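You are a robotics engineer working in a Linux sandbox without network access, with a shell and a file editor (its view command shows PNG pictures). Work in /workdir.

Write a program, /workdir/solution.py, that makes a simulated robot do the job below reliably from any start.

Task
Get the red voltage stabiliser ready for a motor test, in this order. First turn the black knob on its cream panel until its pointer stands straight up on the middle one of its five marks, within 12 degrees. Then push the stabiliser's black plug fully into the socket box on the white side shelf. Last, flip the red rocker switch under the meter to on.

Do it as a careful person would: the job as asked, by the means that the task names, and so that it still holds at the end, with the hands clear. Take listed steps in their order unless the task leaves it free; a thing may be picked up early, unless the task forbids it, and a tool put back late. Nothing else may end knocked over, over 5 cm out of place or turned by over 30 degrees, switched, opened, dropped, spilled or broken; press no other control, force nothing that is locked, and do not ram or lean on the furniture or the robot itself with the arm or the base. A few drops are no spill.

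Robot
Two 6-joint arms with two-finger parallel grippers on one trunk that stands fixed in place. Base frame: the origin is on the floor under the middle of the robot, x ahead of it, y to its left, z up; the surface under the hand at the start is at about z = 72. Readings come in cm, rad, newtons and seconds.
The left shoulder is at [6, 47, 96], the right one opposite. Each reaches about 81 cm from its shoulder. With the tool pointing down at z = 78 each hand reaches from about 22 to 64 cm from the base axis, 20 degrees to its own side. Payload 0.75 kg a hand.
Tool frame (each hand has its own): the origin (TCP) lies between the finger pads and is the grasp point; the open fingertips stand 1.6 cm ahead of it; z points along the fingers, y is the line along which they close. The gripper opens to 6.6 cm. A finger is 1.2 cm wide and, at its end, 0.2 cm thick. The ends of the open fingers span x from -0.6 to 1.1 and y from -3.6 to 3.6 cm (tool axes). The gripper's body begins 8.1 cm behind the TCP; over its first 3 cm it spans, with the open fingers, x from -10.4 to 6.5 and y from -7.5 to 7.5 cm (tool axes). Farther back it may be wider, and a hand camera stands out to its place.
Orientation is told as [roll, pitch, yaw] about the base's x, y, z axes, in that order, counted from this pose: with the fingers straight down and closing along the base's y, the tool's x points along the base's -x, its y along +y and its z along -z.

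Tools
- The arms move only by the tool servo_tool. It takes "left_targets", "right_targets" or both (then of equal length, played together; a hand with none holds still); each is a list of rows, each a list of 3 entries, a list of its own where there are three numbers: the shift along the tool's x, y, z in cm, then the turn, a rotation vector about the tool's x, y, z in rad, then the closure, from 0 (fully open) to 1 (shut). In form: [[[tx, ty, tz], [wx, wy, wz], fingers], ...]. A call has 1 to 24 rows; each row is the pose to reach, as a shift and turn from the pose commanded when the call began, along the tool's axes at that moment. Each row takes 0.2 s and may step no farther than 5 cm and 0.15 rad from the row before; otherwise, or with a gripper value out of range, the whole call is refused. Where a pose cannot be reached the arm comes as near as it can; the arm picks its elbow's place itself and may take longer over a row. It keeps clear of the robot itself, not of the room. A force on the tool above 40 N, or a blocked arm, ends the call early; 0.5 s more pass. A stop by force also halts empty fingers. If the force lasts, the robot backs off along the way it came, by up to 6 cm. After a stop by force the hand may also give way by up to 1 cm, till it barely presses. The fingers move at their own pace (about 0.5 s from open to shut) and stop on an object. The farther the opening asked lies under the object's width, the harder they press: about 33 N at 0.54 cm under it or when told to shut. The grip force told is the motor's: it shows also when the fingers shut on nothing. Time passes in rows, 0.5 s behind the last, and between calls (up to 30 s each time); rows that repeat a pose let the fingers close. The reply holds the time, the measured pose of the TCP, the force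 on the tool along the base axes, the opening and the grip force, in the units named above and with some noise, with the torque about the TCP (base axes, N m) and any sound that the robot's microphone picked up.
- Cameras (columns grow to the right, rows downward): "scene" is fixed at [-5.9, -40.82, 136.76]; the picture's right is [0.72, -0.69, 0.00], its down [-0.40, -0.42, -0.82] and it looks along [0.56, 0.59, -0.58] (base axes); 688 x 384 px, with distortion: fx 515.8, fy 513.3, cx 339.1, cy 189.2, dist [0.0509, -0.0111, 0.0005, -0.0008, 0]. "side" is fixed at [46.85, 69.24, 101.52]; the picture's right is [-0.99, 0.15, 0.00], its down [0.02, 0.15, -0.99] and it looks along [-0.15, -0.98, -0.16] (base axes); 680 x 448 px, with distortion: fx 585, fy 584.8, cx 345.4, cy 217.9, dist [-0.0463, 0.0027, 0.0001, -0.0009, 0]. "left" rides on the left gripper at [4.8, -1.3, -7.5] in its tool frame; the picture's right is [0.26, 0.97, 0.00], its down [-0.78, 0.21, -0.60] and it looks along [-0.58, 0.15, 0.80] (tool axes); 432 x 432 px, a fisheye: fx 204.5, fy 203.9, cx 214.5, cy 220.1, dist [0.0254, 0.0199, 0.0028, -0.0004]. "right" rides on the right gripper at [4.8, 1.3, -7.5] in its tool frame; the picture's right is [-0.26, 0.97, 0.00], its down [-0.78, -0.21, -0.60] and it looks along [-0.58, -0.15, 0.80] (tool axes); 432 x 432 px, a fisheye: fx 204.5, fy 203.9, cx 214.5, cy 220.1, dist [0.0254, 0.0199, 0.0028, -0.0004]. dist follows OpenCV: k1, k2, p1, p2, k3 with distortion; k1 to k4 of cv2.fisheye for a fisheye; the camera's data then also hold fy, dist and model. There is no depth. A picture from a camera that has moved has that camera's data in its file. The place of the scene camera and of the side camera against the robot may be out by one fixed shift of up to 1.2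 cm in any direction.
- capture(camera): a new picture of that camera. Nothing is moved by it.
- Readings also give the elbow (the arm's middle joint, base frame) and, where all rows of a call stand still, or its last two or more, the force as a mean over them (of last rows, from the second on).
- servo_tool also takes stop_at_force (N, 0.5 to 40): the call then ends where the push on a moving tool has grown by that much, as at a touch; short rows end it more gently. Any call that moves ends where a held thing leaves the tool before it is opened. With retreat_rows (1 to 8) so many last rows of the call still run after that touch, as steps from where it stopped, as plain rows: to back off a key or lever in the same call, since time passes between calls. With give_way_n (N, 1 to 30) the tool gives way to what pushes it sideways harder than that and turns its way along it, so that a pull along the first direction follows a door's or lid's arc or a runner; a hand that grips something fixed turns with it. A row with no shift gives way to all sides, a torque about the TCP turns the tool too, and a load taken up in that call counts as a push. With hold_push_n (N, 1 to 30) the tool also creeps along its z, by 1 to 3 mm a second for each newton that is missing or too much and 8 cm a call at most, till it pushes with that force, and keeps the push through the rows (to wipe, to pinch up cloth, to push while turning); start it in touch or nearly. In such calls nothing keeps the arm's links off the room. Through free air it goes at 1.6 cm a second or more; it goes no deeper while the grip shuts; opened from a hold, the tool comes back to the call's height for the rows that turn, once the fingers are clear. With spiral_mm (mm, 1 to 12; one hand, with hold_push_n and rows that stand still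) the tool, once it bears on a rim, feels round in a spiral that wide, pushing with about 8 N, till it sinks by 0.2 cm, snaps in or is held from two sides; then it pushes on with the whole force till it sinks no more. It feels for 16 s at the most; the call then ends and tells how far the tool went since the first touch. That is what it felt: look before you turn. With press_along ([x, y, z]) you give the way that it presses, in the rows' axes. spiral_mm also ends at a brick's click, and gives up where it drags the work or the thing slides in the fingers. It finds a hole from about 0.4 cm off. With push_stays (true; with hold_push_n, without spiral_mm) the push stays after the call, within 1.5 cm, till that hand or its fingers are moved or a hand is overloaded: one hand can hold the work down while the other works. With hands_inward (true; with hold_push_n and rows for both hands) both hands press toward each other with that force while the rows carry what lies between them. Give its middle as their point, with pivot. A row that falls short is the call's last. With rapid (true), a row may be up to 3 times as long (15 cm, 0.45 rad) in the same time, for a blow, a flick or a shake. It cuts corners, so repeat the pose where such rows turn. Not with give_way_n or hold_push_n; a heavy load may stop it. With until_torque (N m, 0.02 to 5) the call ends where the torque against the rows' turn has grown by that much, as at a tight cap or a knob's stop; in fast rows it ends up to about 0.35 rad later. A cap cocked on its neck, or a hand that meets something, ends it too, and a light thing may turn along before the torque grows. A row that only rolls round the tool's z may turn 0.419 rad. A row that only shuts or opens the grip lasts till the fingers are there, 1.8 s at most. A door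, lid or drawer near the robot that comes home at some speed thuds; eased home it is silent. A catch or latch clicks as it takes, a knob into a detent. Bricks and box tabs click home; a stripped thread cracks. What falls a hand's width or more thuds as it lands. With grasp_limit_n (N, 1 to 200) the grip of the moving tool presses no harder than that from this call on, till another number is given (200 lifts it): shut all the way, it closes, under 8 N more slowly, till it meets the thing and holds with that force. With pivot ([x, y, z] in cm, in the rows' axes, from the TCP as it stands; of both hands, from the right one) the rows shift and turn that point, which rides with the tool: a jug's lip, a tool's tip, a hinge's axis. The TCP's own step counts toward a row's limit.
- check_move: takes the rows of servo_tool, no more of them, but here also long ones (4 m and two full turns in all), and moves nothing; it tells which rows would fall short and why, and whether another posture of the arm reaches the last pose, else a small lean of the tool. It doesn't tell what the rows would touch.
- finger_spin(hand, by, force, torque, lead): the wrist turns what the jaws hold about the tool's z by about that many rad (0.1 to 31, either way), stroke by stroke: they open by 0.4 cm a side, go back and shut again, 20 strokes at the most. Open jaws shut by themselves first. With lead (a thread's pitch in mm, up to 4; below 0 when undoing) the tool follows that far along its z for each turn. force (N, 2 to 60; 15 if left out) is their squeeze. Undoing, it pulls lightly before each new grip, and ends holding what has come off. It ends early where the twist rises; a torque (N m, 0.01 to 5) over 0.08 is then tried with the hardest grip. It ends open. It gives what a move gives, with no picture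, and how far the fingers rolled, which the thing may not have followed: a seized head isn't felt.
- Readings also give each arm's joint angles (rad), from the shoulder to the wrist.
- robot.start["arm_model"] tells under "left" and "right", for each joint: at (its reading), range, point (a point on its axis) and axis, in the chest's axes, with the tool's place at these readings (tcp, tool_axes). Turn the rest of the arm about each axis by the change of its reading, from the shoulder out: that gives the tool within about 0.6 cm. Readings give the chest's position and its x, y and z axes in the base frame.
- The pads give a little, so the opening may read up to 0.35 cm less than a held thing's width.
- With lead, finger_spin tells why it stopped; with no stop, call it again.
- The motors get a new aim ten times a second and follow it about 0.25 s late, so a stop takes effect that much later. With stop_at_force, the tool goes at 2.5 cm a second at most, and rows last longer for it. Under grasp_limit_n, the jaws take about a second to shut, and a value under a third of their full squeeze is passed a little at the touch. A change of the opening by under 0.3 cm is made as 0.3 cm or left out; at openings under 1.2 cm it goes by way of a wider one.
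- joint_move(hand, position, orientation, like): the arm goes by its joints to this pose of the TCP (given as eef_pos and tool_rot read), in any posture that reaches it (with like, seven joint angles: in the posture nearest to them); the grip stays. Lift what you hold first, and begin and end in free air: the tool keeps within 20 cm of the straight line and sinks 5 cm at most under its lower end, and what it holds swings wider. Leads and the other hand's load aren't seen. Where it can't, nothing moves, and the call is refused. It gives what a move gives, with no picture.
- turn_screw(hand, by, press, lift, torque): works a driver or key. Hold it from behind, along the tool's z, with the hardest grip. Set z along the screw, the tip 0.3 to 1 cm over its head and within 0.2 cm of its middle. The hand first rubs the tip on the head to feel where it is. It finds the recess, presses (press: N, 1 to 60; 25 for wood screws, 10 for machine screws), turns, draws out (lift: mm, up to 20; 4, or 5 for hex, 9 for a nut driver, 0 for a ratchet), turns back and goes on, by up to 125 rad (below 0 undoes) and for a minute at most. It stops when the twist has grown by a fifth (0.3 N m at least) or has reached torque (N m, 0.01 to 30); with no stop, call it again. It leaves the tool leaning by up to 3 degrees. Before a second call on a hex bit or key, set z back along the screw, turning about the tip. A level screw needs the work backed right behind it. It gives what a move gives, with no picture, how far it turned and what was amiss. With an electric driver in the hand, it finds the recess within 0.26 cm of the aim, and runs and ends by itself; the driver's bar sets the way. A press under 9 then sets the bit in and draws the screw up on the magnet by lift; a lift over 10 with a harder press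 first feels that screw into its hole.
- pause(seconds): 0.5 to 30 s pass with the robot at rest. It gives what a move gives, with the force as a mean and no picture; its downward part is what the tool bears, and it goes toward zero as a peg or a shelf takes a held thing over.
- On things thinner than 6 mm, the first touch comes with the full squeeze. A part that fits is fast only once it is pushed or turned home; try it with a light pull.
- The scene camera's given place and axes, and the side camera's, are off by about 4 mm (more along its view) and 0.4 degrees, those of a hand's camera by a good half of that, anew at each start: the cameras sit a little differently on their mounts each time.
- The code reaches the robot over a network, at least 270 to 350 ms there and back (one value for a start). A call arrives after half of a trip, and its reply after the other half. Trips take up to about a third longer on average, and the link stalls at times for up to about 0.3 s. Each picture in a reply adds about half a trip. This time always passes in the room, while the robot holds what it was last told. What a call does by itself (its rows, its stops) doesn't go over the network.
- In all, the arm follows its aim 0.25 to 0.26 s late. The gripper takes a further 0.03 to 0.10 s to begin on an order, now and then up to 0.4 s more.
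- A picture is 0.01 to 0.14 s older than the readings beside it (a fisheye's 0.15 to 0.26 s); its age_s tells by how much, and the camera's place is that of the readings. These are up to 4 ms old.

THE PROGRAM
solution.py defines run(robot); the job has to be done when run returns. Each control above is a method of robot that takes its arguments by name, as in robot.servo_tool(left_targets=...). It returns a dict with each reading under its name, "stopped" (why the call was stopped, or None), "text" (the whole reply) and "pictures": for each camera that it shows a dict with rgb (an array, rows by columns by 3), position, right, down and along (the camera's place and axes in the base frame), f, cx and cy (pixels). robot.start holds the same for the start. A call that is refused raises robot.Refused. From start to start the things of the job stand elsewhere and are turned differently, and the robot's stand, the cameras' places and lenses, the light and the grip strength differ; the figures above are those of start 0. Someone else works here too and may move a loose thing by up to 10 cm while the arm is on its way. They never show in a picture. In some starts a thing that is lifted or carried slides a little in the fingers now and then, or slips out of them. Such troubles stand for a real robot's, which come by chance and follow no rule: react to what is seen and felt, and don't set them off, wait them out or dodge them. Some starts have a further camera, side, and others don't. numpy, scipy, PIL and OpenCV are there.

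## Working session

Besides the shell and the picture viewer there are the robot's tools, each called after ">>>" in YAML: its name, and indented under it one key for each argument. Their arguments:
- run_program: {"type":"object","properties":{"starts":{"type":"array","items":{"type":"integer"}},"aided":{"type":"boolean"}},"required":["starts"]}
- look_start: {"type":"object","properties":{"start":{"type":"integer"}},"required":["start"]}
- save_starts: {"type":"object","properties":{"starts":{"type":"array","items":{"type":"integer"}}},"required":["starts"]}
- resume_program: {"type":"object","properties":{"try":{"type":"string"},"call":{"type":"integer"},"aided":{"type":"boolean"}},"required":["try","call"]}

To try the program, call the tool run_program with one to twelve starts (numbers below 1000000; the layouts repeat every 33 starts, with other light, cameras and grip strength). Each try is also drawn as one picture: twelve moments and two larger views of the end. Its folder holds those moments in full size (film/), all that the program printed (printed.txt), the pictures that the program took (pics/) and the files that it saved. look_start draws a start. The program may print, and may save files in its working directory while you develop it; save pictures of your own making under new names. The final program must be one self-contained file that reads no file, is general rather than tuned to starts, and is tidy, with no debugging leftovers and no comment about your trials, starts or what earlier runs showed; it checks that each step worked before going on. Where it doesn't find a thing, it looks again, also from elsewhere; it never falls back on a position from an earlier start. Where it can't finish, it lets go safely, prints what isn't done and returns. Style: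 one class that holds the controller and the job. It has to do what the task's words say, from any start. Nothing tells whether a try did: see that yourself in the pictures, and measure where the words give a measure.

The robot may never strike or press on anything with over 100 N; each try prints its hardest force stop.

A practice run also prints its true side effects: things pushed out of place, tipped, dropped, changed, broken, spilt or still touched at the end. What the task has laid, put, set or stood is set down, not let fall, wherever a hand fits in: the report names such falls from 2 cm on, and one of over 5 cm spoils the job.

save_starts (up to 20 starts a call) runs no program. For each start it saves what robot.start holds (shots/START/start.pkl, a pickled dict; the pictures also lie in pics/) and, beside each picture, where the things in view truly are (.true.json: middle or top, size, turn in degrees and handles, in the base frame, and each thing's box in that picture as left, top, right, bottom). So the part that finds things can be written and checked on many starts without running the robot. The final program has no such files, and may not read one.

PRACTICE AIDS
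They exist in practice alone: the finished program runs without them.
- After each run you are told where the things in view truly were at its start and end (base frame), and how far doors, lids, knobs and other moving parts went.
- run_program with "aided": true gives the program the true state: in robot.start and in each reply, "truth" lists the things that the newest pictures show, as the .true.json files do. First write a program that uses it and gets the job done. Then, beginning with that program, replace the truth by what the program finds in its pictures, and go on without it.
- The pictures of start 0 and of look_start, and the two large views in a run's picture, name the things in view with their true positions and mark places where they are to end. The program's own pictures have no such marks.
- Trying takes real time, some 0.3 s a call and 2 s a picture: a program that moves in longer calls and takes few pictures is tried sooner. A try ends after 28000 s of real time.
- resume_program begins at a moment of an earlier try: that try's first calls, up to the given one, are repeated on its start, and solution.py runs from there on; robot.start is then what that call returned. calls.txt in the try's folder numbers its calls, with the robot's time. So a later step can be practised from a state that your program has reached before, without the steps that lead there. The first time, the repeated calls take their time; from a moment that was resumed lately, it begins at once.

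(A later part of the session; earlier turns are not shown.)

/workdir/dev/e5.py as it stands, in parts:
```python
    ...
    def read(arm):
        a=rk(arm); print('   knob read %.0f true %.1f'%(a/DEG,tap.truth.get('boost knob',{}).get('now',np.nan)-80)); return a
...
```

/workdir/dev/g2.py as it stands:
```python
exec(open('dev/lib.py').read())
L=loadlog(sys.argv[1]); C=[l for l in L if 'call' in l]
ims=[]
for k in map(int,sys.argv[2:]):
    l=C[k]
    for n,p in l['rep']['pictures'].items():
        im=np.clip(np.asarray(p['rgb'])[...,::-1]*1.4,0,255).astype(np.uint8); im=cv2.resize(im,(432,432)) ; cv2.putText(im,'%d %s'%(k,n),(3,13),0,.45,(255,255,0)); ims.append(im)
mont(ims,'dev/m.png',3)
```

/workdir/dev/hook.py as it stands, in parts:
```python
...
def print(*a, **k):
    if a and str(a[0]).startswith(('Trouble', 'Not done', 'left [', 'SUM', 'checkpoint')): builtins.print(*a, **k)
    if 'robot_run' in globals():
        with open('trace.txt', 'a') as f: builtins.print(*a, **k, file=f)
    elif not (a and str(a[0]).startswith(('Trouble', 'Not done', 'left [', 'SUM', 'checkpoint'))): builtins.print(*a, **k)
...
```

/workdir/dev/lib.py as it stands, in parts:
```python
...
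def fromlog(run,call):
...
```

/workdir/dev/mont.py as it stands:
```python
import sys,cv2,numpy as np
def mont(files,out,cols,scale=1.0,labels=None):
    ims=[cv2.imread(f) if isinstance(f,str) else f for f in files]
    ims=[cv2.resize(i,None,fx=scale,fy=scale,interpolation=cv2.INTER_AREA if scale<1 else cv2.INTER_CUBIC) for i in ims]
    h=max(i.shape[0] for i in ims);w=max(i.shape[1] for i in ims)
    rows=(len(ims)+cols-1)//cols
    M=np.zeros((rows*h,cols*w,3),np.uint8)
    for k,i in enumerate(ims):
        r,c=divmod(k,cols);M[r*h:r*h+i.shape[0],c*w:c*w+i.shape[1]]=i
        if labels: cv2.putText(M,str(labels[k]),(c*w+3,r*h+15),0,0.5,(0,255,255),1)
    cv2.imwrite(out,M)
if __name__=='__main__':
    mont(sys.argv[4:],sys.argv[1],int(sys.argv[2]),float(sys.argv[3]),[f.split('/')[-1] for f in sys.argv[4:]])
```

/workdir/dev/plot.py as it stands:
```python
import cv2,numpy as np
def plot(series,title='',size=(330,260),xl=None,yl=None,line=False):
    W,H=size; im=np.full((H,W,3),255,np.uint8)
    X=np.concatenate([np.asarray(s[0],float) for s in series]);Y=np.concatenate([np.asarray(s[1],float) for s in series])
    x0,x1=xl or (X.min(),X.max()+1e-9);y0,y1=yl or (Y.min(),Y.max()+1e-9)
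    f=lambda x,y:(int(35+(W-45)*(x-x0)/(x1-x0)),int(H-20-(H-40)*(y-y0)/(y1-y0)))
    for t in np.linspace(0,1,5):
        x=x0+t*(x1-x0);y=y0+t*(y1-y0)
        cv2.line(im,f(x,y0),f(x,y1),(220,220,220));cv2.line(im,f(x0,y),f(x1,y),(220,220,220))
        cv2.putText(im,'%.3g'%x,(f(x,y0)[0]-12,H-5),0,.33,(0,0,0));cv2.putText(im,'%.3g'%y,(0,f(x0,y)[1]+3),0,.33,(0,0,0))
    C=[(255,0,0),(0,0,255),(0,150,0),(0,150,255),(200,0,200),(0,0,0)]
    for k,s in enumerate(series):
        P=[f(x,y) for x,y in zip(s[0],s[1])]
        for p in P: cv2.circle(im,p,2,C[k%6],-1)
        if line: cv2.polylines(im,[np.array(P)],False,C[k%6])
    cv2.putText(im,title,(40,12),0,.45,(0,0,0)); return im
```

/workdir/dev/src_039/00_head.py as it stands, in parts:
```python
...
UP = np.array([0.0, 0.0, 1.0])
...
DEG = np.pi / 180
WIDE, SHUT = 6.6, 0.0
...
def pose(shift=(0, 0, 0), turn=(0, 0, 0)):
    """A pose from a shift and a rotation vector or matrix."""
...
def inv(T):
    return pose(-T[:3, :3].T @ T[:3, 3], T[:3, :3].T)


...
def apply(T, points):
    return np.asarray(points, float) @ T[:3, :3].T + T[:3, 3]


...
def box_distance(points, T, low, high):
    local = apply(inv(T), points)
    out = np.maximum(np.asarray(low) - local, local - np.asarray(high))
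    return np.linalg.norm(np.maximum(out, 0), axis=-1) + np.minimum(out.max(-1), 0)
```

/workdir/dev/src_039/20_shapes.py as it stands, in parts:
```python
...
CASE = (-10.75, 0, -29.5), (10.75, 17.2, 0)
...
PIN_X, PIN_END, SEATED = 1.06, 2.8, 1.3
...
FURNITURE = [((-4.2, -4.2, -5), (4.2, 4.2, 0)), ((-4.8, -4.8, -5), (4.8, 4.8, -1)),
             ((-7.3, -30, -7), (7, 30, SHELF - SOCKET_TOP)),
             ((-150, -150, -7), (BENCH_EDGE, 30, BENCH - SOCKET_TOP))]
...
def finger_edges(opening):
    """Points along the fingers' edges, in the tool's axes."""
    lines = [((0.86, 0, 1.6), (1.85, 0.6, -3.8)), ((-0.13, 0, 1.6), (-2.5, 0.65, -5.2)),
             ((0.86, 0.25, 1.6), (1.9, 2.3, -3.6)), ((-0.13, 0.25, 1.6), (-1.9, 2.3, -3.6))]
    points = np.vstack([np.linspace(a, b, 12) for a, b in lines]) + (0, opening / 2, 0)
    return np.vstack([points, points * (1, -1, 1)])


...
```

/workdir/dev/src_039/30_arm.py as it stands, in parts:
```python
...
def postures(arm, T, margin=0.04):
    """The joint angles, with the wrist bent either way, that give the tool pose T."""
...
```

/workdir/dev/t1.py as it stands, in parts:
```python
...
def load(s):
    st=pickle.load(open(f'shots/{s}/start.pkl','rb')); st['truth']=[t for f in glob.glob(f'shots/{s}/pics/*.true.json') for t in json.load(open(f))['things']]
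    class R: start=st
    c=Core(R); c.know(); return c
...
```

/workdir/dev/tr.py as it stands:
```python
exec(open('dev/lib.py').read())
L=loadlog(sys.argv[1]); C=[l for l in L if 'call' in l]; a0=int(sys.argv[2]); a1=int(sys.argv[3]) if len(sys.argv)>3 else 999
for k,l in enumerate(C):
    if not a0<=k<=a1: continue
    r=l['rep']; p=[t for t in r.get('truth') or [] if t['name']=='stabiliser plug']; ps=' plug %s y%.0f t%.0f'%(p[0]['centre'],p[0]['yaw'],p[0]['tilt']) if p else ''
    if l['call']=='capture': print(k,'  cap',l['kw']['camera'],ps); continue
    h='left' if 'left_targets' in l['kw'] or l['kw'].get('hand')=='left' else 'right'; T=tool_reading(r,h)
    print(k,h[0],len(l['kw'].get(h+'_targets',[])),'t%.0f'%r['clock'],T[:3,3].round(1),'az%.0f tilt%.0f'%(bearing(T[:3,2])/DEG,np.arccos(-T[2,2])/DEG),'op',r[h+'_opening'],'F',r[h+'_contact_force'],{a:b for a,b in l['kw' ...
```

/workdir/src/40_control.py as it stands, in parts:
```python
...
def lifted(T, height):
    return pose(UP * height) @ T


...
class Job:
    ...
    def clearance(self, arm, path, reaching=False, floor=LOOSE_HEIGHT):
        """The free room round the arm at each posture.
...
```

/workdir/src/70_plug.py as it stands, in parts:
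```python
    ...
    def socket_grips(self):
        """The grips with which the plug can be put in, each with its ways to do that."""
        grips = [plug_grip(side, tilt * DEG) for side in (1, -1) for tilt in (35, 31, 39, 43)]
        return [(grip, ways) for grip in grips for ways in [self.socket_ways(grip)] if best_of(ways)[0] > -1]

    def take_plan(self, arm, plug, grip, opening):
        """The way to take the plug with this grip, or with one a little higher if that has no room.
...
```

```bash
cd /workdir && grep -n "" runs/043_start479/trace.txt | sed -n '/take_plug/,$p' | cut -c1-130 | head -60; python dev/tr.py 043_start479 44 80 | cut -c1-150
```

```text
24:> take_plug left call 44
25:   fit#62 plug q=0.74 moved [ 0.23  0.25 -0.02] [-1.1 -0.3 -1.3]
26:   fit#66 plug q=0.76 moved [-0.02 -0.03  0.06] [-0.8  0.2  0.3]
27:   fit#71 plug q=0.72 moved [-0.04 -0.03  0.01] [ 0.1  0.2 -1.3]
28:   fit#72 plug q=0.72 moved [-0.04 -0.03  0.01] [ 0.1  0.1 -1.3]
29:   fit#79 plug q=0.87 moved [-0.04  0.05 -0.01] [ 0.3 -0.3 -2.6]
30:   fit#80 socket q=0.87 moved [ 0.03 -0.03 -0.03] [ 0.1  0.1 -0.2]
31:   fit#83 plug q=0.89 moved [-0.03 -0.01  0.  ] [-0.  -0.5 -2.6]
32:   fit#84 socket q=0.86 moved [0.04 0.08 0.14] [ 0.1 -0.6 -0. ]
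33:> push_plug left call 60
34:> plug_in call 77
35:> find_plug left call 79
36:   fit#106 plug q=0.53 moved [ 0.59 -0.4   0.03] [1.1 1.  6.4]
37:   fit#107 plug q=0.47 moved [-2.02  0.21 -0.19] [-8.1  2.4 17.6]
38:   fit#108 plug q=0.58 moved [0.92 0.72 0.35] [-7.5 -1.6  2.9]
39:   fit#109 plug q=0.53 moved [ 0.   -0.   -0.01] [-0.4 -0.3  0.2]
40:   fit#110 plug q=0.83 moved [-0.16 -0.21  0.07] [ -1.8   1.9 -11.6]
41:   fit#111 plug q=0.57 moved [-0.11  0.02  0.01] [0.5 0.2 0. ]
42:   fit#112 plug q=0.55 moved [ 0.03 -0.03 -0.07] [-1.6 -0.4 -1.1]
43:   fit#113 plug q=0.51 moved [ 0.55 -0.41 -0.44] [-3.5 -3.1 -6.4]
44:> confirm_plug left call 81
45:   fit#116 plug q=0.82 moved [-0.01 -0.04  0.03] [-0.3  0.5 -0.3]
46:   fit#117 plug q=0.86 moved [-0.11 -0.12 -0.15] [ 4.1  0.9 -1. ]
47:   fit#118 plug q=0.72 moved [0.01 0.01 0.  ] [-0.  -0.1 -1.2]
48:   fit#119 plug q=0.66 moved [ 0.12  0.16 -0.13] [-3.9 -1.4  0.2]
49:> restand_plug call 83
50:Trouble: the plug is out of reach
51:> survey call 84
52:> plug_in call 84
53:> find_plug left call 86
54:   fit#125 plug q=0.44 moved [-0.16 -0.04 -0.03] [ 6.1 -0.3  2.7]
55:   fit#126 plug q=0.44 moved [ 1.08 -2.01 -1.2 ] [-6.9  0.8  6.7]
56:   fit#127 plug q=0.84 moved [-0.01 -0.08  0.1 ] [-4.7  0.1  1.1]
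57:   fit#128 plug q=0.58 moved [ 0.27 -0.14  0.09] [-1.4 -3.1 -6.3]
58:   fit#129 plug q=0.53 moved [-0.01  0.   -0.01] [ 0.  -0.3  0.1]
59:   fit#130 plug q=0.53 moved [-0.01 -0.02 -0.04] [-0.4  0.2  0.5]
60:   fit#131 plug q=0.55 moved [ 0.02  0.03 -0.16] [-0.2  0.1  2.1]
61:   fit#132 plug q=0.84 moved [0.17 0.28 0.01] [-3.  -0.3  1.8]
62:> confirm_plug left call 88
63:   fit#135 plug q=0.83 moved [-0.  0. -0.] [0.  0.5 0.1]
64:   fit#136 plug q=0.78 moved [-0.19 -0.31 -0.02] [ 2.6  0.7 -1.9]
65:   fit#137 plug q=0.74 moved [0.02 0.03 0.01] [-0.5 -0.2 -1.2]
66:   fit#138 plug q=0.63 moved [ 0.16  0.24 -0.09] [-3.4 -1.5  0.8]
67:> restand_plug call 90
68:Trouble: the plug is out of reach
69:> survey call 91
70:> plug_in call 91
71:> find_plug left call 93
72:   fit#144 plug q=0.64 moved [ 0.88 -0.47  0.58] [ 3.6 -1.9  0.4]
73:   fit#145 plug q=0.49 moved [-1.52 -1.24 -0.57] [-0.6  1.8  6.4]
74:   fit#146 plug q=0.41 moved [0.1  0.07 0.2 ] [-3.   2.   1.1]
75:   fit#147 plug q=0.82 moved [-0.   -0.04  0.07] [-5.1  0.7  1.1]
76:   fit#148 plug q=0.58 moved [ 0.07 -0.02 -0.11] [-1.7 -0.8 -1.3]
77:   fit#149 plug q=0.62 moved [ 0.03 -0.32 -0.13] [3.9 3.  1.7]
78:   fit#150 plug q=0.58 moved [ 0.   -0.    0.02] [0.4 0.6 0.1]
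79:   fit#151 plug q=0.82 moved [0.15 0.26 0.08] [-2.8 -0.6  1.5]
80:> confirm_plug left call 95
81:   fit#154 plug q=0.82 moved [-0.02 -0.06  0.04] [-0.5  0.1 -0.2]
82:   fit#155 plug q=0.78 moved [-0.18 -0.27 -0.05] [ 2.5  0.2 -1.7]
83:   fit#156 plug q=0.72 moved [0.01 0.02 0.  ] [-1.3 -0.4 -0. ]
44 l 11 t123 [27.9 26.2 80.7] az158 tilt31 op 6.59 F [4.3, -3.1, 4.7]   
45   cap left 
46 l 6 t127 [28.2 26.6 78. ] az155 tilt30 op 6.59 F [4.2, -1.9, 5.3]   
47 l 3 t128 [28.  26.5 78.2] az154 tilt30 op 6.59 F [10.2, -7.3, -6.7]   
48   cap left 
49 l 6 t132 [28.  26.4 76. ] az157 tilt29 op 6.59 F [3.1, -2.3, 4.8]   
50 l 4 t133 [28.  26.5 76. ] az158 tilt29 op 3.28 F [0.0, -0.2, 6.5]   
51 l 7 t136 [28.2 26.6 78.8] az157 tilt29 op 3.28 F [9.7, -8.0, -8.4]   
52   cap left 
53 l 24 t144 [31.9 27.  84.8] az-47 tilt34 op 3.3 F [9.7, -7.7, -3.1]   
54 l 2 t145 [31.9 27.1 84.8] az-47 tilt34 op 3.3 F [9.8, -5.8, -3.7]   
55 l 0 t146 [31.  34.3 85. ] az-19 tilt34 op 3.3 F [11.2, -5.2, -2.6] {'hand': 'left', 'position': [31.096415880681242, 34.45996914379272, 85.45988403
56 l 11 t149 [31.  38.9 79.8] az-3 tilt30 op 3.3 F [-8.6, 3.4, 6.5]   
57 l 4 t151 [30.9 38.9 78.7] az-3 tilt30 op 3.3 F [-7.9, 2.4, 6.6]   
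58   cap left 
59 l 4 t155 [30.9 39.  78. ] az-1 tilt30 op 3.3 F [-6.5, 5.6, 8.5]   
60   cap left 
61 l 3 t158 [30.8 38.7 77.3] az-2 tilt30 op 3.3 F [4.4, -3.9, 5.1]   
62 l 3 t160 [30.8 38.9 77.5] az-2 tilt30 op 3.3 F [6.6, -7.0, -10.7]   
63 l 3 t161 [30.8 38.9 77.4] az-1 tilt30 op 3.3 F [-2.1, -0.6, 7.3]   
64 l 4 t163 [30.8 39.  76.5] az-1 tilt30 op 3.3 F [-4.9, 3.2, 9.0]   
65 l 3 t164 [30.8 39.  76.4] az-1 tilt30 op 3.3 F [5.0, -2.0, 4.8]   
66 l 3 t166 [30.7 39.  76.4] az-1 tilt30 op 3.3 F [-3.5, 2.3, 5.2]   
67 l 3 t167 [30.8 38.9 75.7] az-1 tilt30 op 3.3 F [-6.4, 5.0, 13.3]   
68 l 3 t168 [30.8 39.  75.7] az-0 tilt30 op 3.3 F [2.5, 1.0, 8.1]   
69 l 3 t170 [30.8 39.  75.7] az-0 tilt30 op 3.3 F [7.9, -2.5, 14.4]   
70 l 3 t171 [30.8 39.  75.6] az-1 tilt29 op 3.3 F [6.1, -1.5, 4.2]  ['heard: snap'] 
71 l 3 t173 [30.8 39.  75.6] az-1 tilt29 op 3.3 F [3.6, -2.7, -2.6]  ['heard: pop'] 
72 l 4 t175 [30.8 38.9 75.6] az-1 tilt30 op 4.58 F [2.8, -1.3, -2.0]   
73 l 8 t177 [28.8 38.9 79.1] az-1 tilt30 op 4.59 F [9.0, -4.4, -6.2]   
74 l 4 t179 [28.8 38.9 79.1] az-1 tilt30 op 6.59 F [6.2, -3.7, -5.1]   
75 l 3 t181 [29.2 36.3 80. ] az-12 tilt29 op 6.59 F [-2.3, -0.3, -6.2]   
76 l 0 t182 [28.6 28.9 85.2] az-48 tilt28 op 6.59 F [-2.2, -1.9, -8.4] {'hand': 'left', 'position': [29.19019564526439, 28.45542926176524, 86.22208164
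77 l 12 t185 [ 23.6  33.3 103.4] az-28 tilt13 op 6.59 F [1.6, 0.5, -8.7]   
78   cap scene 
79   cap side 
80 l 20 t195 [26.8 39.6 82.7] az5 tilt31 op 6.59 F [-0.2, -2.9, 3.7]   
```

```bash
cd /workdir && cat > dev/i9.py <<'EOF'
exec(open('dev/lib.py').read())
for d in sorted(glob.glob('runs/0[34]*/log.pkl')):
    run=d.split('/')[1]
    if run<'037': continue
    C=[l for l in pickle.load(open(d,'rb')) if 'call' in l]
    for k,l in enumerate(C):
        t=l['rep'].get('text','')
        if 'snap' in t:
            print(run,k,' | '.join('z%.2f Fz%5.1f %s'%(c['rep']['left_eef_pos'][2]-l['rep']['left_eef_pos'][2],c['rep']['left_contact_force'][2],''.join(re.findall('heard: (.*)',c['rep']['text']))) for c in C[k-2:k+3] if 'left_eef_pos' in c['rep']))
EOF
python dev/i9.py; python dev/g2.py 043_start479 60 81 83
```

```text
037_start201 113 z0.10 Fz 14.1  | z0.09 Fz 15.1  | z0.00 Fz 13.1 snap | z-0.02 Fz -2.1  | z0.02 Fz  1.0 
037_start219 67 z0.05 Fz  6.1  | z-0.41 Fz  6.7  | z0.00 Fz-12.9 snap | z0.12 Fz -5.7  | z0.11 Fz  0.7 
037_start229 120 z0.10 Fz 10.9  | z0.08 Fz 15.5  | z0.00 Fz 12.3 snap | z0.07 Fz -4.6  | z0.20 Fz  0.0 
037_start230 64 z0.10 Fz 12.7  | z0.09 Fz 14.3  | z0.00 Fz 15.7 snap | z0.03 Fz -0.7  | z0.13 Fz -1.0 
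037_start263 74 z0.08 Fz 11.4  | z0.05 Fz 14.3  | z0.00 Fz 12.6 snap | z0.03 Fz -1.7  | z-0.05 Fz -0.9 
039_start297 64 z0.17 Fz  8.7  | z0.15 Fz 13.4  | z0.00 Fz 19.8 snap | z0.08 Fz -1.0  | z0.12 Fz -1.2 
039_start298 72 z0.09 Fz  8.2  | z0.08 Fz  8.7  | z0.00 Fz  7.7 snap | z0.02 Fz -7.4  | z0.02 Fz -4.0 
039_start299 88 z0.11 Fz 12.7  | z0.07 Fz 14.7  | z0.00 Fz 12.6 snap | z0.03 Fz -0.7  | z0.07 Fz -2.7 
039_start301 65 z0.13 Fz 12.3  | z0.09 Fz 15.5  | z0.00 Fz 17.2 snap | z0.06 Fz -0.6  | z0.21 Fz  1.1 
039_start302 95 z0.06 Fz 14.7  | z0.05 Fz 16.7  | z0.00 Fz 16.5 snap | z-0.05 Fz -4.0  | z-0.04 Fz -2.4 
039_start303 64 z0.13 Fz 11.0  | z0.04 Fz 12.9  | z0.00 Fz 11.1 snap | z-0.02 Fz -3.7  | z-0.01 Fz -1.6 
039_start304 68 z0.07 Fz 11.5  | z0.06 Fz 15.1  | z0.00 Fz 12.0 snap | z0.02 Fz -3.9  | z0.02 Fz -2.9 
039_start305 67 z0.07 Fz 10.9  | z0.07 Fz 14.0  | z0.00 Fz 13.0 snap | z-0.03 Fz -7.4  | z-0.03 Fz  0.0 
039_start306 65 z-0.11 Fz  6.7  | z-0.25 Fz  5.9  | z0.00 Fz -9.3 snap | z0.23 Fz  1.1  | z0.25 Fz  0.0 
039_start307 68 z0.04 Fz 12.2  | z0.05 Fz 13.2  | z0.00 Fz 10.7 snap | z-0.01 Fz -4.3  | z0.02 Fz -2.1 
039_start308 63 z0.10 Fz  9.9  | z0.10 Fz 13.3  | z0.00 Fz 12.5 snap | z0.05 Fz -3.3  | z0.09 Fz -1.1 
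041_start333 93 z0.09 Fz  9.6  | z0.08 Fz 13.3  | z0.00 Fz 13.0 snap | z-0.01 Fz -3.8  | z0.06 Fz -2.4 
042_start347 160 z0.56 Fz  0.4  | z0.10 Fz 21.0  | z0.00 Fz 13.7 snap | z-0.01 Fz -1.7  | z0.00 Fz -0.9 
042_start380 139 z0.16 Fz  1.3  | z-0.12 Fz  7.7  | z0.00 Fz-15.7 snap | z0.00 Fz -2.0  | z0.01 Fz -3.5 
042_start413 67 z0.67 Fz  9.8  | z0.10 Fz 23.2  | z0.00 Fz 20.6 snap | z0.01 Fz -0.6  | z0.02 Fz -3.7 
043_start342 71 z0.05 Fz 13.4  | z0.06 Fz 15.9  | z0.00 Fz 15.8 snap | z-0.04 Fz -5.4  | z-0.03 Fz  0.2 
043_start343 74 z0.09 Fz 10.9  | z0.09 Fz 12.6  | z0.00 Fz 13.8 snap | z-0.01 Fz  0.2  | z-0.07 Fz  0.7 
043_start344 67 z0.06 Fz 13.2  | z0.04 Fz 14.5  | z0.00 Fz 17.2 snap | z-0.05 Fz -3.9  | z0.03 Fz -1.7 
043_start345 60 z0.53 Fz  7.0  | z0.16 Fz 13.0  | z0.00 Fz 11.3 snap | z0.05 Fz  0.6  | z0.08 Fz -0.4 
043_start346 66 z0.08 Fz 11.5  | z0.05 Fz 14.4  | z0.00 Fz 13.5 snap | z0.02 Fz -3.9  | z0.00 Fz -2.7 
043_start348 68 z0.09 Fz  9.9  | z0.08 Fz 12.8  | z0.00 Fz 12.6 snap | z0.00 Fz -3.7  | z0.01 Fz -2.1 
043_start349 71 z0.12 Fz 12.0  | z0.09 Fz 12.0  | z0.00 Fz 12.5 snap | z0.00 Fz -3.8  | z0.00 Fz -2.9 
043_start350 61 z0.06 Fz  8.0  | z0.05 Fz 11.0  | z0.00 Fz  5.8 snap | z-0.03 Fz -4.6  | z-0.02 Fz -0.3 
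043_start446 62 z1.66 Fz  5.8  | z0.56 Fz  8.8  | z0.00 Fz 19.0 snap | z-0.03 Fz -7.5  | z-0.04 Fz -8.1 
043_start479 70 z0.08 Fz  8.1  | z0.07 Fz 14.4  | z0.00 Fz  4.2 snap | z-0.02 Fz -2.6 pop | z0.00 Fz -2.0 
```

View /workdir/dev/m.png

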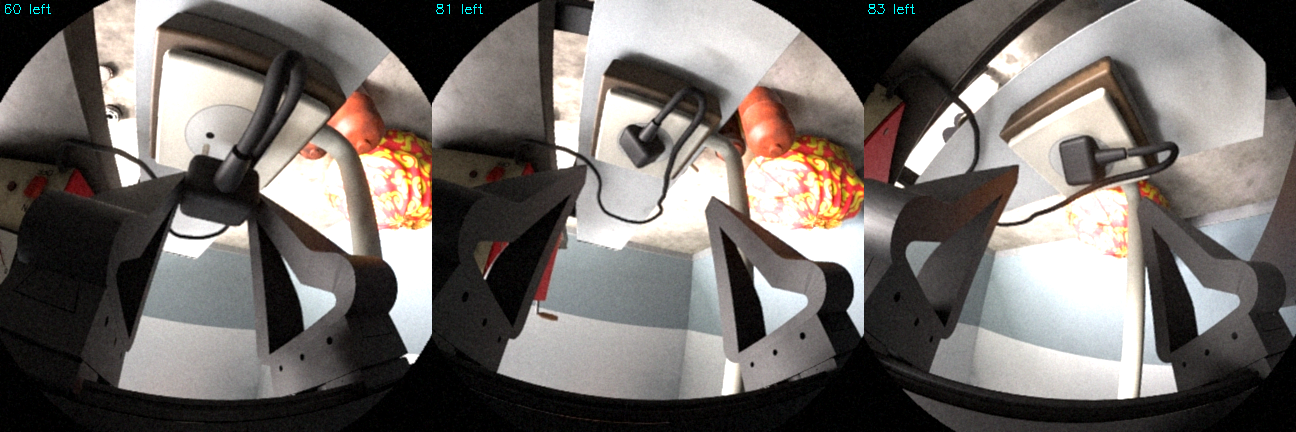

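```bash
cd /workdir && cat > dev/i10.py <<'EOF'
exec(open('dev/lib.py').read())
j=fromlog('043_start479',83); a=j.left
d=inv(j.socket)@j.plug; print(d[:3,3],Rotation.from_matrix(d[:3,:3]).as_euler('xyz',True))
solids = [(j.panel, *CASE)] + [(j.socket, *box) for box in FURNITURE]
for name,plug in (('found',j.plug),('seat',j.socket@pose(UP*SEATED,UP*np.pi))):
  for g,ways in j.socket_grips():
    for higher in (0,.3,.55):
        tool=plug@lifted(g,higher); f=apply(tool,finger_edges(WIDE))
        print(name,np.sign(g[1,2]),round(np.arccos(-g[2,2])/DEG),higher,'fingers %.2f'%min(box_distance(f,*s).min() for s in solids),[(q.round(1),j.clearance(a,q,True,2.5).round(1)) for q in postures(a,tool)],j.take_plan(a,plug,g,WIDE)[0])
EOF
python dev/i10.py | cut -c1-200
```

```text
[-0.24  0.32  0.27] [ -3.57  42.33 168.27]
found 1.0 35 0 fingers -1.99 [(array([-1. ,  0.6,  2.6,  1.6,  0.9, -2.1]), array([-0.4])), (array([-1. ,  0.6,  2.6, -1.5, -0.9,  1. ]), array([-0.4]))] -inf
found 1.0 35 0.3 fingers -1.79 [(array([-1. ,  0.6,  2.6,  1.6,  0.9, -2.1]), array([-0.3])), (array([-1. ,  0.6,  2.6, -1.6, -0.9,  1. ]), array([-0.3]))] -inf
found 1.0 35 0.55 fingers -1.62 [(array([-1. ,  0.6,  2.6,  1.6,  0.9, -2.1]), array([-0.3])), (array([-1. ,  0.6,  2.6, -1.6, -0.9,  1. ]), array([-0.3]))] -inf
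found 1.0 31 0 fingers -2.01 [(array([-0.9,  0.6,  2.5,  1.5,  0.9, -2. ]), array([0.1])), (array([-0.9,  0.6,  2.5, -1.6, -0.9,  1.1]), array([0.1]))] -inf
found 1.0 31 0.3 fingers -1.80 [(array([-0.9,  0.6,  2.5,  1.5,  0.9, -2. ]), array([0.3])), (array([-0.9,  0.6,  2.5, -1.7, -0.9,  1.2]), array([0.3]))] -inf
found 1.0 31 0.55 fingers -1.64 [(array([-0.9,  0.6,  2.5,  1.5,  0.9, -2. ]), array([0.5])), (array([-0.9,  0.6,  2.5, -1.7, -0.9,  1.2]), array([0.5]))] -inf
found 1.0 39 0 fingers -1.97 [(array([-1. ,  0.6,  2.6,  1.7,  0.9, -2.2]), array([-1.5])), (array([-1. ,  0.6,  2.6, -1.4, -0.9,  0.9]), array([-1.5]))] -inf
found 1.0 39 0.3 fingers -1.77 [(array([-1. ,  0.6,  2.6,  1.7,  0.9, -2.2]), array([-1.4])), (array([-1. ,  0.6,  2.6, -1.5, -0.9,  0.9]), array([-1.4]))] -inf
found 1.0 39 0.55 fingers -1.61 [(array([-1. ,  0.6,  2.6,  1.7,  0.9, -2.2]), array([-1.3])), (array([-1. ,  0.6,  2.6, -1.5, -0.9,  0.9]), array([-1.3]))] -inf
found 1.0 43 0 fingers -1.95 [(array([-1. ,  0.7,  2.6,  1.8,  1. , -2.4]), array([-2.5])), (array([-1. ,  0.7,  2.6, -1.3, -1. ,  0.8]), array([-2.5]))] -inf
found 1.0 43 0.3 fingers -1.75 [(array([-1. ,  0.7,  2.6,  1.8,  1. , -2.3]), array([-2.4])), (array([-1. ,  0.7,  2.6, -1.4, -1. ,  0.8]), array([-2.4]))] -inf
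found 1.0 43 0.55 fingers -1.59 [(array([-1. ,  0.7,  2.6,  1.8,  1. , -2.3]), array([-2.3])), (array([-1. ,  0.7,  2.6, -1.4, -1. ,  0.8]), array([-2.3]))] -inf
found -1.0 35 0 fingers -2.02 [(array([-0.6,  0.8,  1.8,  0.3,  1.5,  2.4]), array([-4.5])), (array([-0.6,  0.8,  1.8, -2.8, -1.5, -0.8]), array([-4.5]))] -inf
found -1.0 35 0.3 fingers -1.82 [(array([-0.6,  0.8,  1.8,  0.3,  1.5,  2.4]), array([-4.5])), (array([-0.6,  0.8,  1.8, -2.8, -1.5, -0.8]), array([-4.5]))] -inf
found -1.0 35 0.55 fingers -1.65 [(array([-0.6,  0.8,  1.8,  0.3,  1.5,  2.4]), array([-4.5])), (array([-0.6,  0.8,  1.8, -2.8, -1.5, -0.8]), array([-4.5]))] -inf
found -1.0 31 0 fingers -2.01 [(array([-0.6,  0.8,  1.8,  0.3,  1.4,  2.3]), array([-3.3])), (array([-0.6,  0.8,  1.8, -2.8, -1.4, -0.8]), array([-3.3]))] -inf
found -1.0 31 0.3 fingers -1.81 [(array([-0.6,  0.8,  1.8,  0.3,  1.4,  2.3]), array([-3.2])), (array([-0.6,  0.8,  1.8, -2.8, -1.4, -0.8]), array([-3.2]))] -inf
found -1.0 31 0.55 fingers -1.64 [(array([-0.6,  0.8,  1.8,  0.3,  1.4,  2.3]), array([-3.2])), (array([-0.6,  0.8,  1.8, -2.8, -1.4, -0.8]), array([-3.2]))] -inf
found -1.0 39 0 fingers -2.02 [(array([-0.5,  0.9,  1.7,  0.3,  1.5,  2.4]), array([-4.4])), (array([-0.5,  0.9,  1.7, -2.9, -1.5, -0.8]), array([-4.4]))] -inf
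found -1.0 39 0.3 fingers -1.82 [(array([-0.5,  0.9,  1.7,  0.3,  1.5,  2.4]), array([-4.6])), (array([-0.5,  0.9,  1.7, -2.9, -1.5, -0.8]), array([-4.6]))] -inf
found -1.0 39 0.55 fingers -1.66 [(array([-0.5,  0.8,  1.7,  0.3,  1.5,  2.4]), array([-4.8])), (array([-0.5,  0.8,  1.7, -2.9, -1.5, -0.8]), array([-4.8]))] -inf
found -1.0 43 0 fingers -2.03 [(array([-0.5,  0.9,  1.7,  0.2,  1.6,  2.4]), array([-4.1])), (array([-0.5,  0.9,  1.7, -2.9, -1.6, -0.7]), array([-4.1]))] -inf
found -1.0 43 0.3 fingers -1.83 [(array([-0.5,  0.9,  1.7,  0.2,  1.6,  2.4]), array([-4.3])), (array([-0.5,  0.9,  1.7, -2.9, -1.6, -0.7]), array([-4.3]))] -inf
found -1.0 43 0.55 fingers -1.66 [(array([-0.5,  0.9,  1.7,  0.2,  1.6,  2.4]), array([-4.5])), (array([-0.5,  0.9,  1.7, -2.9, -1.6, -0.7]), array([-4.5]))] -inf
seat 1.0 35 0 fingers 0.66 [(array([-0.5,  0.3,  2.8, -0.5, -0.6,  0. ]), array([1.3]))] 0.6811454518195683
seat 1.0 35 0.3 fingers 0.96 [(array([-0.5,  0.3,  2.8, -0.5, -0.6,  0. ]), array([1.3]))] 0.6811454518195683
seat 1.0 35 0.55 fingers 1.21 [(array([-0.5,  0.3,  2.8, -0.5, -0.6,  0. ]), array([1.3]))] 0.6811454518195683
seat 1.0 31 0 fingers 0.66 [(array([-0.5,  0.3,  2.8, -0.5, -0.5,  0.1]), array([0.7]))] 0.29139438674523205
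seat 1.0 31 0.3 fingers 0.96 [(array([-0.5,  0.3,  2.8, -0.5, -0.5,  0.1]), array([0.7]))] 0.29139438674523205
seat 1.0 31 0.55 fingers 1.21 [(array([-0.5,  0.3,  2.8, -0.5, -0.4,  0.1]), array([0.7]))] 0.29139438674523205
seat 1.0 39 0 fingers 0.67 [(array([-0.5,  0.4,  2.8, -0.4, -0.7, -0.1]), array([1.9]))] 1.3652308469659693
seat 1.0 39 0.3 fingers 0.97 [(array([-0.5,  0.4,  2.8, -0.5, -0.7, -0. ]), array([1.9]))] 1.3652308469659693
seat 1.0 39 0.55 fingers 1.22 [(array([-0.5,  0.4,  2.8, -0.5, -0.7, -0. ]), array([1.9]))] 1.3652308469659693
seat 1.0 43 0 fingers 0.68 [(array([-0.6,  0.5,  2.8, -0.5, -0.9, -0.1]), array([1.6]))] 1.016050423654252
seat 1.0 43 0.3 fingers 0.98 [(array([-0.6,  0.4,  2.8, -0.5, -0.9, -0.1]), array([1.7]))] 1.016050423654252
seat 1.0 43 0.55 fingers 1.23 [(array([-0.6,  0.4,  2.8, -0.5, -0.9, -0.1]), array([1.8]))] 1.016050423654252
seat -1.0 35 0 fingers 0.66 [] -inf
seat -1.0 35 0.3 fingers 0.96 [] -inf
seat -1.0 35 0.55 fingers 1.21 [] -inf
seat -1.0 31 0 fingers 0.66 [] -inf
seat -1.0 31 0.3 fingers 0.96 [] -inf
seat -1.0 31 0.55 fingers 1.21 [] -inf
seat -1.0 39 0 fingers 0.67 [] -inf
seat -1.0 39 0.3 fingers 0.97 [] -inf
seat -1.0 39 0.55 fingers 1.22 [] -inf
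seat -1.0 43 0 fingers 0.68 [] -inf
seat -1.0 43 0.3 fingers 0.98 [] -inf
seat -1.0 43 0.55 fingers 1.23 [] -inf
```

```bash
cd /workdir && ls && ls src dev | head -150 && wc -l src/* && cat dev/build.sh && cat dev/ed.py
```

```text
dev
pics
runs
shots
solution.py
src
start0
dev:
a10.py
a11.py
a12.py
a13.py
a14.py
a15.py
a16.py
a17.py
a18.py
a2.py
a3.py
a4.py
a5.py
a6.py
a7.py
a8.py
a9.py
b1.py
b2.py
b3.py
base.py
bench.pkl
blob_030_start131_78.txt
blob_037_start215_105.txt
build.sh
c1.py
c10.py
c11.py
c12.py
c13.py
c2.py
c3.py
c4.py
c5.py
c6.py
c7.py
c8.py
c9.py
calib.py
cam.py
core0.py
e1.py
e10.py
e11.py
e2.py
e3.py
e4.py
e5.py
e6.py
e7.py
e8.py
e9.py
ed.py
f1.py
f2.py
f3.pkl
f3.py
f4.py
f5.py
g1.py
g10.py
g11.py
g2.py
g3.py
g4.py
g5.py
g6.py
g7.py
g8.npy
g8.py
g9.py
h1.py
h2.py
h3.py
h4.py
h5.py
h6.py
h7.py
h8.py
held.pkl
hook.py
i1.py
i10.py
i2.py
i3.py
i4.py
i5.py
i6.py
i7.py
i8.py
i9.py
k1.npz
k1.py
k2.pkl
k2.py
k3.pkl
k3.py
k4.npy
k4.py
kin.py
lib.py
m.png
m2.png
mont.py
n1.py
p1.py
p2.py
p3.py
p4.py
pan.pkl
plot.py
r1.py
r2.py
replay.py
resume.sh
s1.py
s2.py
s3.py
s4.py
s5.py
src_030
src_037
src_039
summ.py
t1.py
t2.py
t3.py
tr.py
w.py
w2.py
w3.py
w4.py
w4a.py
x1.py
x2.py
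x3.py
xb.sh

src:
00_head.py
10_vision.py
20_shapes.py
30_arm.py
40_control.py
50_look.py
60_knob.py
65_find.py
70_plug.py
80_switch.py
   69 src/00_head.py
  214 src/10_vision.py
  276 src/20_shapes.py
  148 src/30_arm.py
  289 src/40_control.py
  175 src/50_look.py
   36 src/60_knob.py
   66 src/65_find.py
  248 src/70_plug.py
   45 src/80_switch.py
   49 src/90_run.py
 1615 total
#!/bin/bash
cd /workdir; if [ -n "$1" ]; then cat src/*.py dev/hook.py dev/$1.py > solution.py; else cat src/*.py > solution.py; fi; python -c "import solution"; rm -rf __pycache__
def sub(f,a,b):
    f='/workdir/src/'+f+'.py' if '/' not in f else f
    s=open(f).read(); assert s.count(a)==1,(f,a,s.count(a)); open(f,'w').write(s.replace(a,b))
def between(f,a,b,new):
    f='/workdir/src/'+f+'.py' if '/' not in f else f
    s=open(f).read(); i=s.index(a); k=s.index(b,i) if b else len(s); open(f,'w').write(s[:i]+new+s[k:])
```

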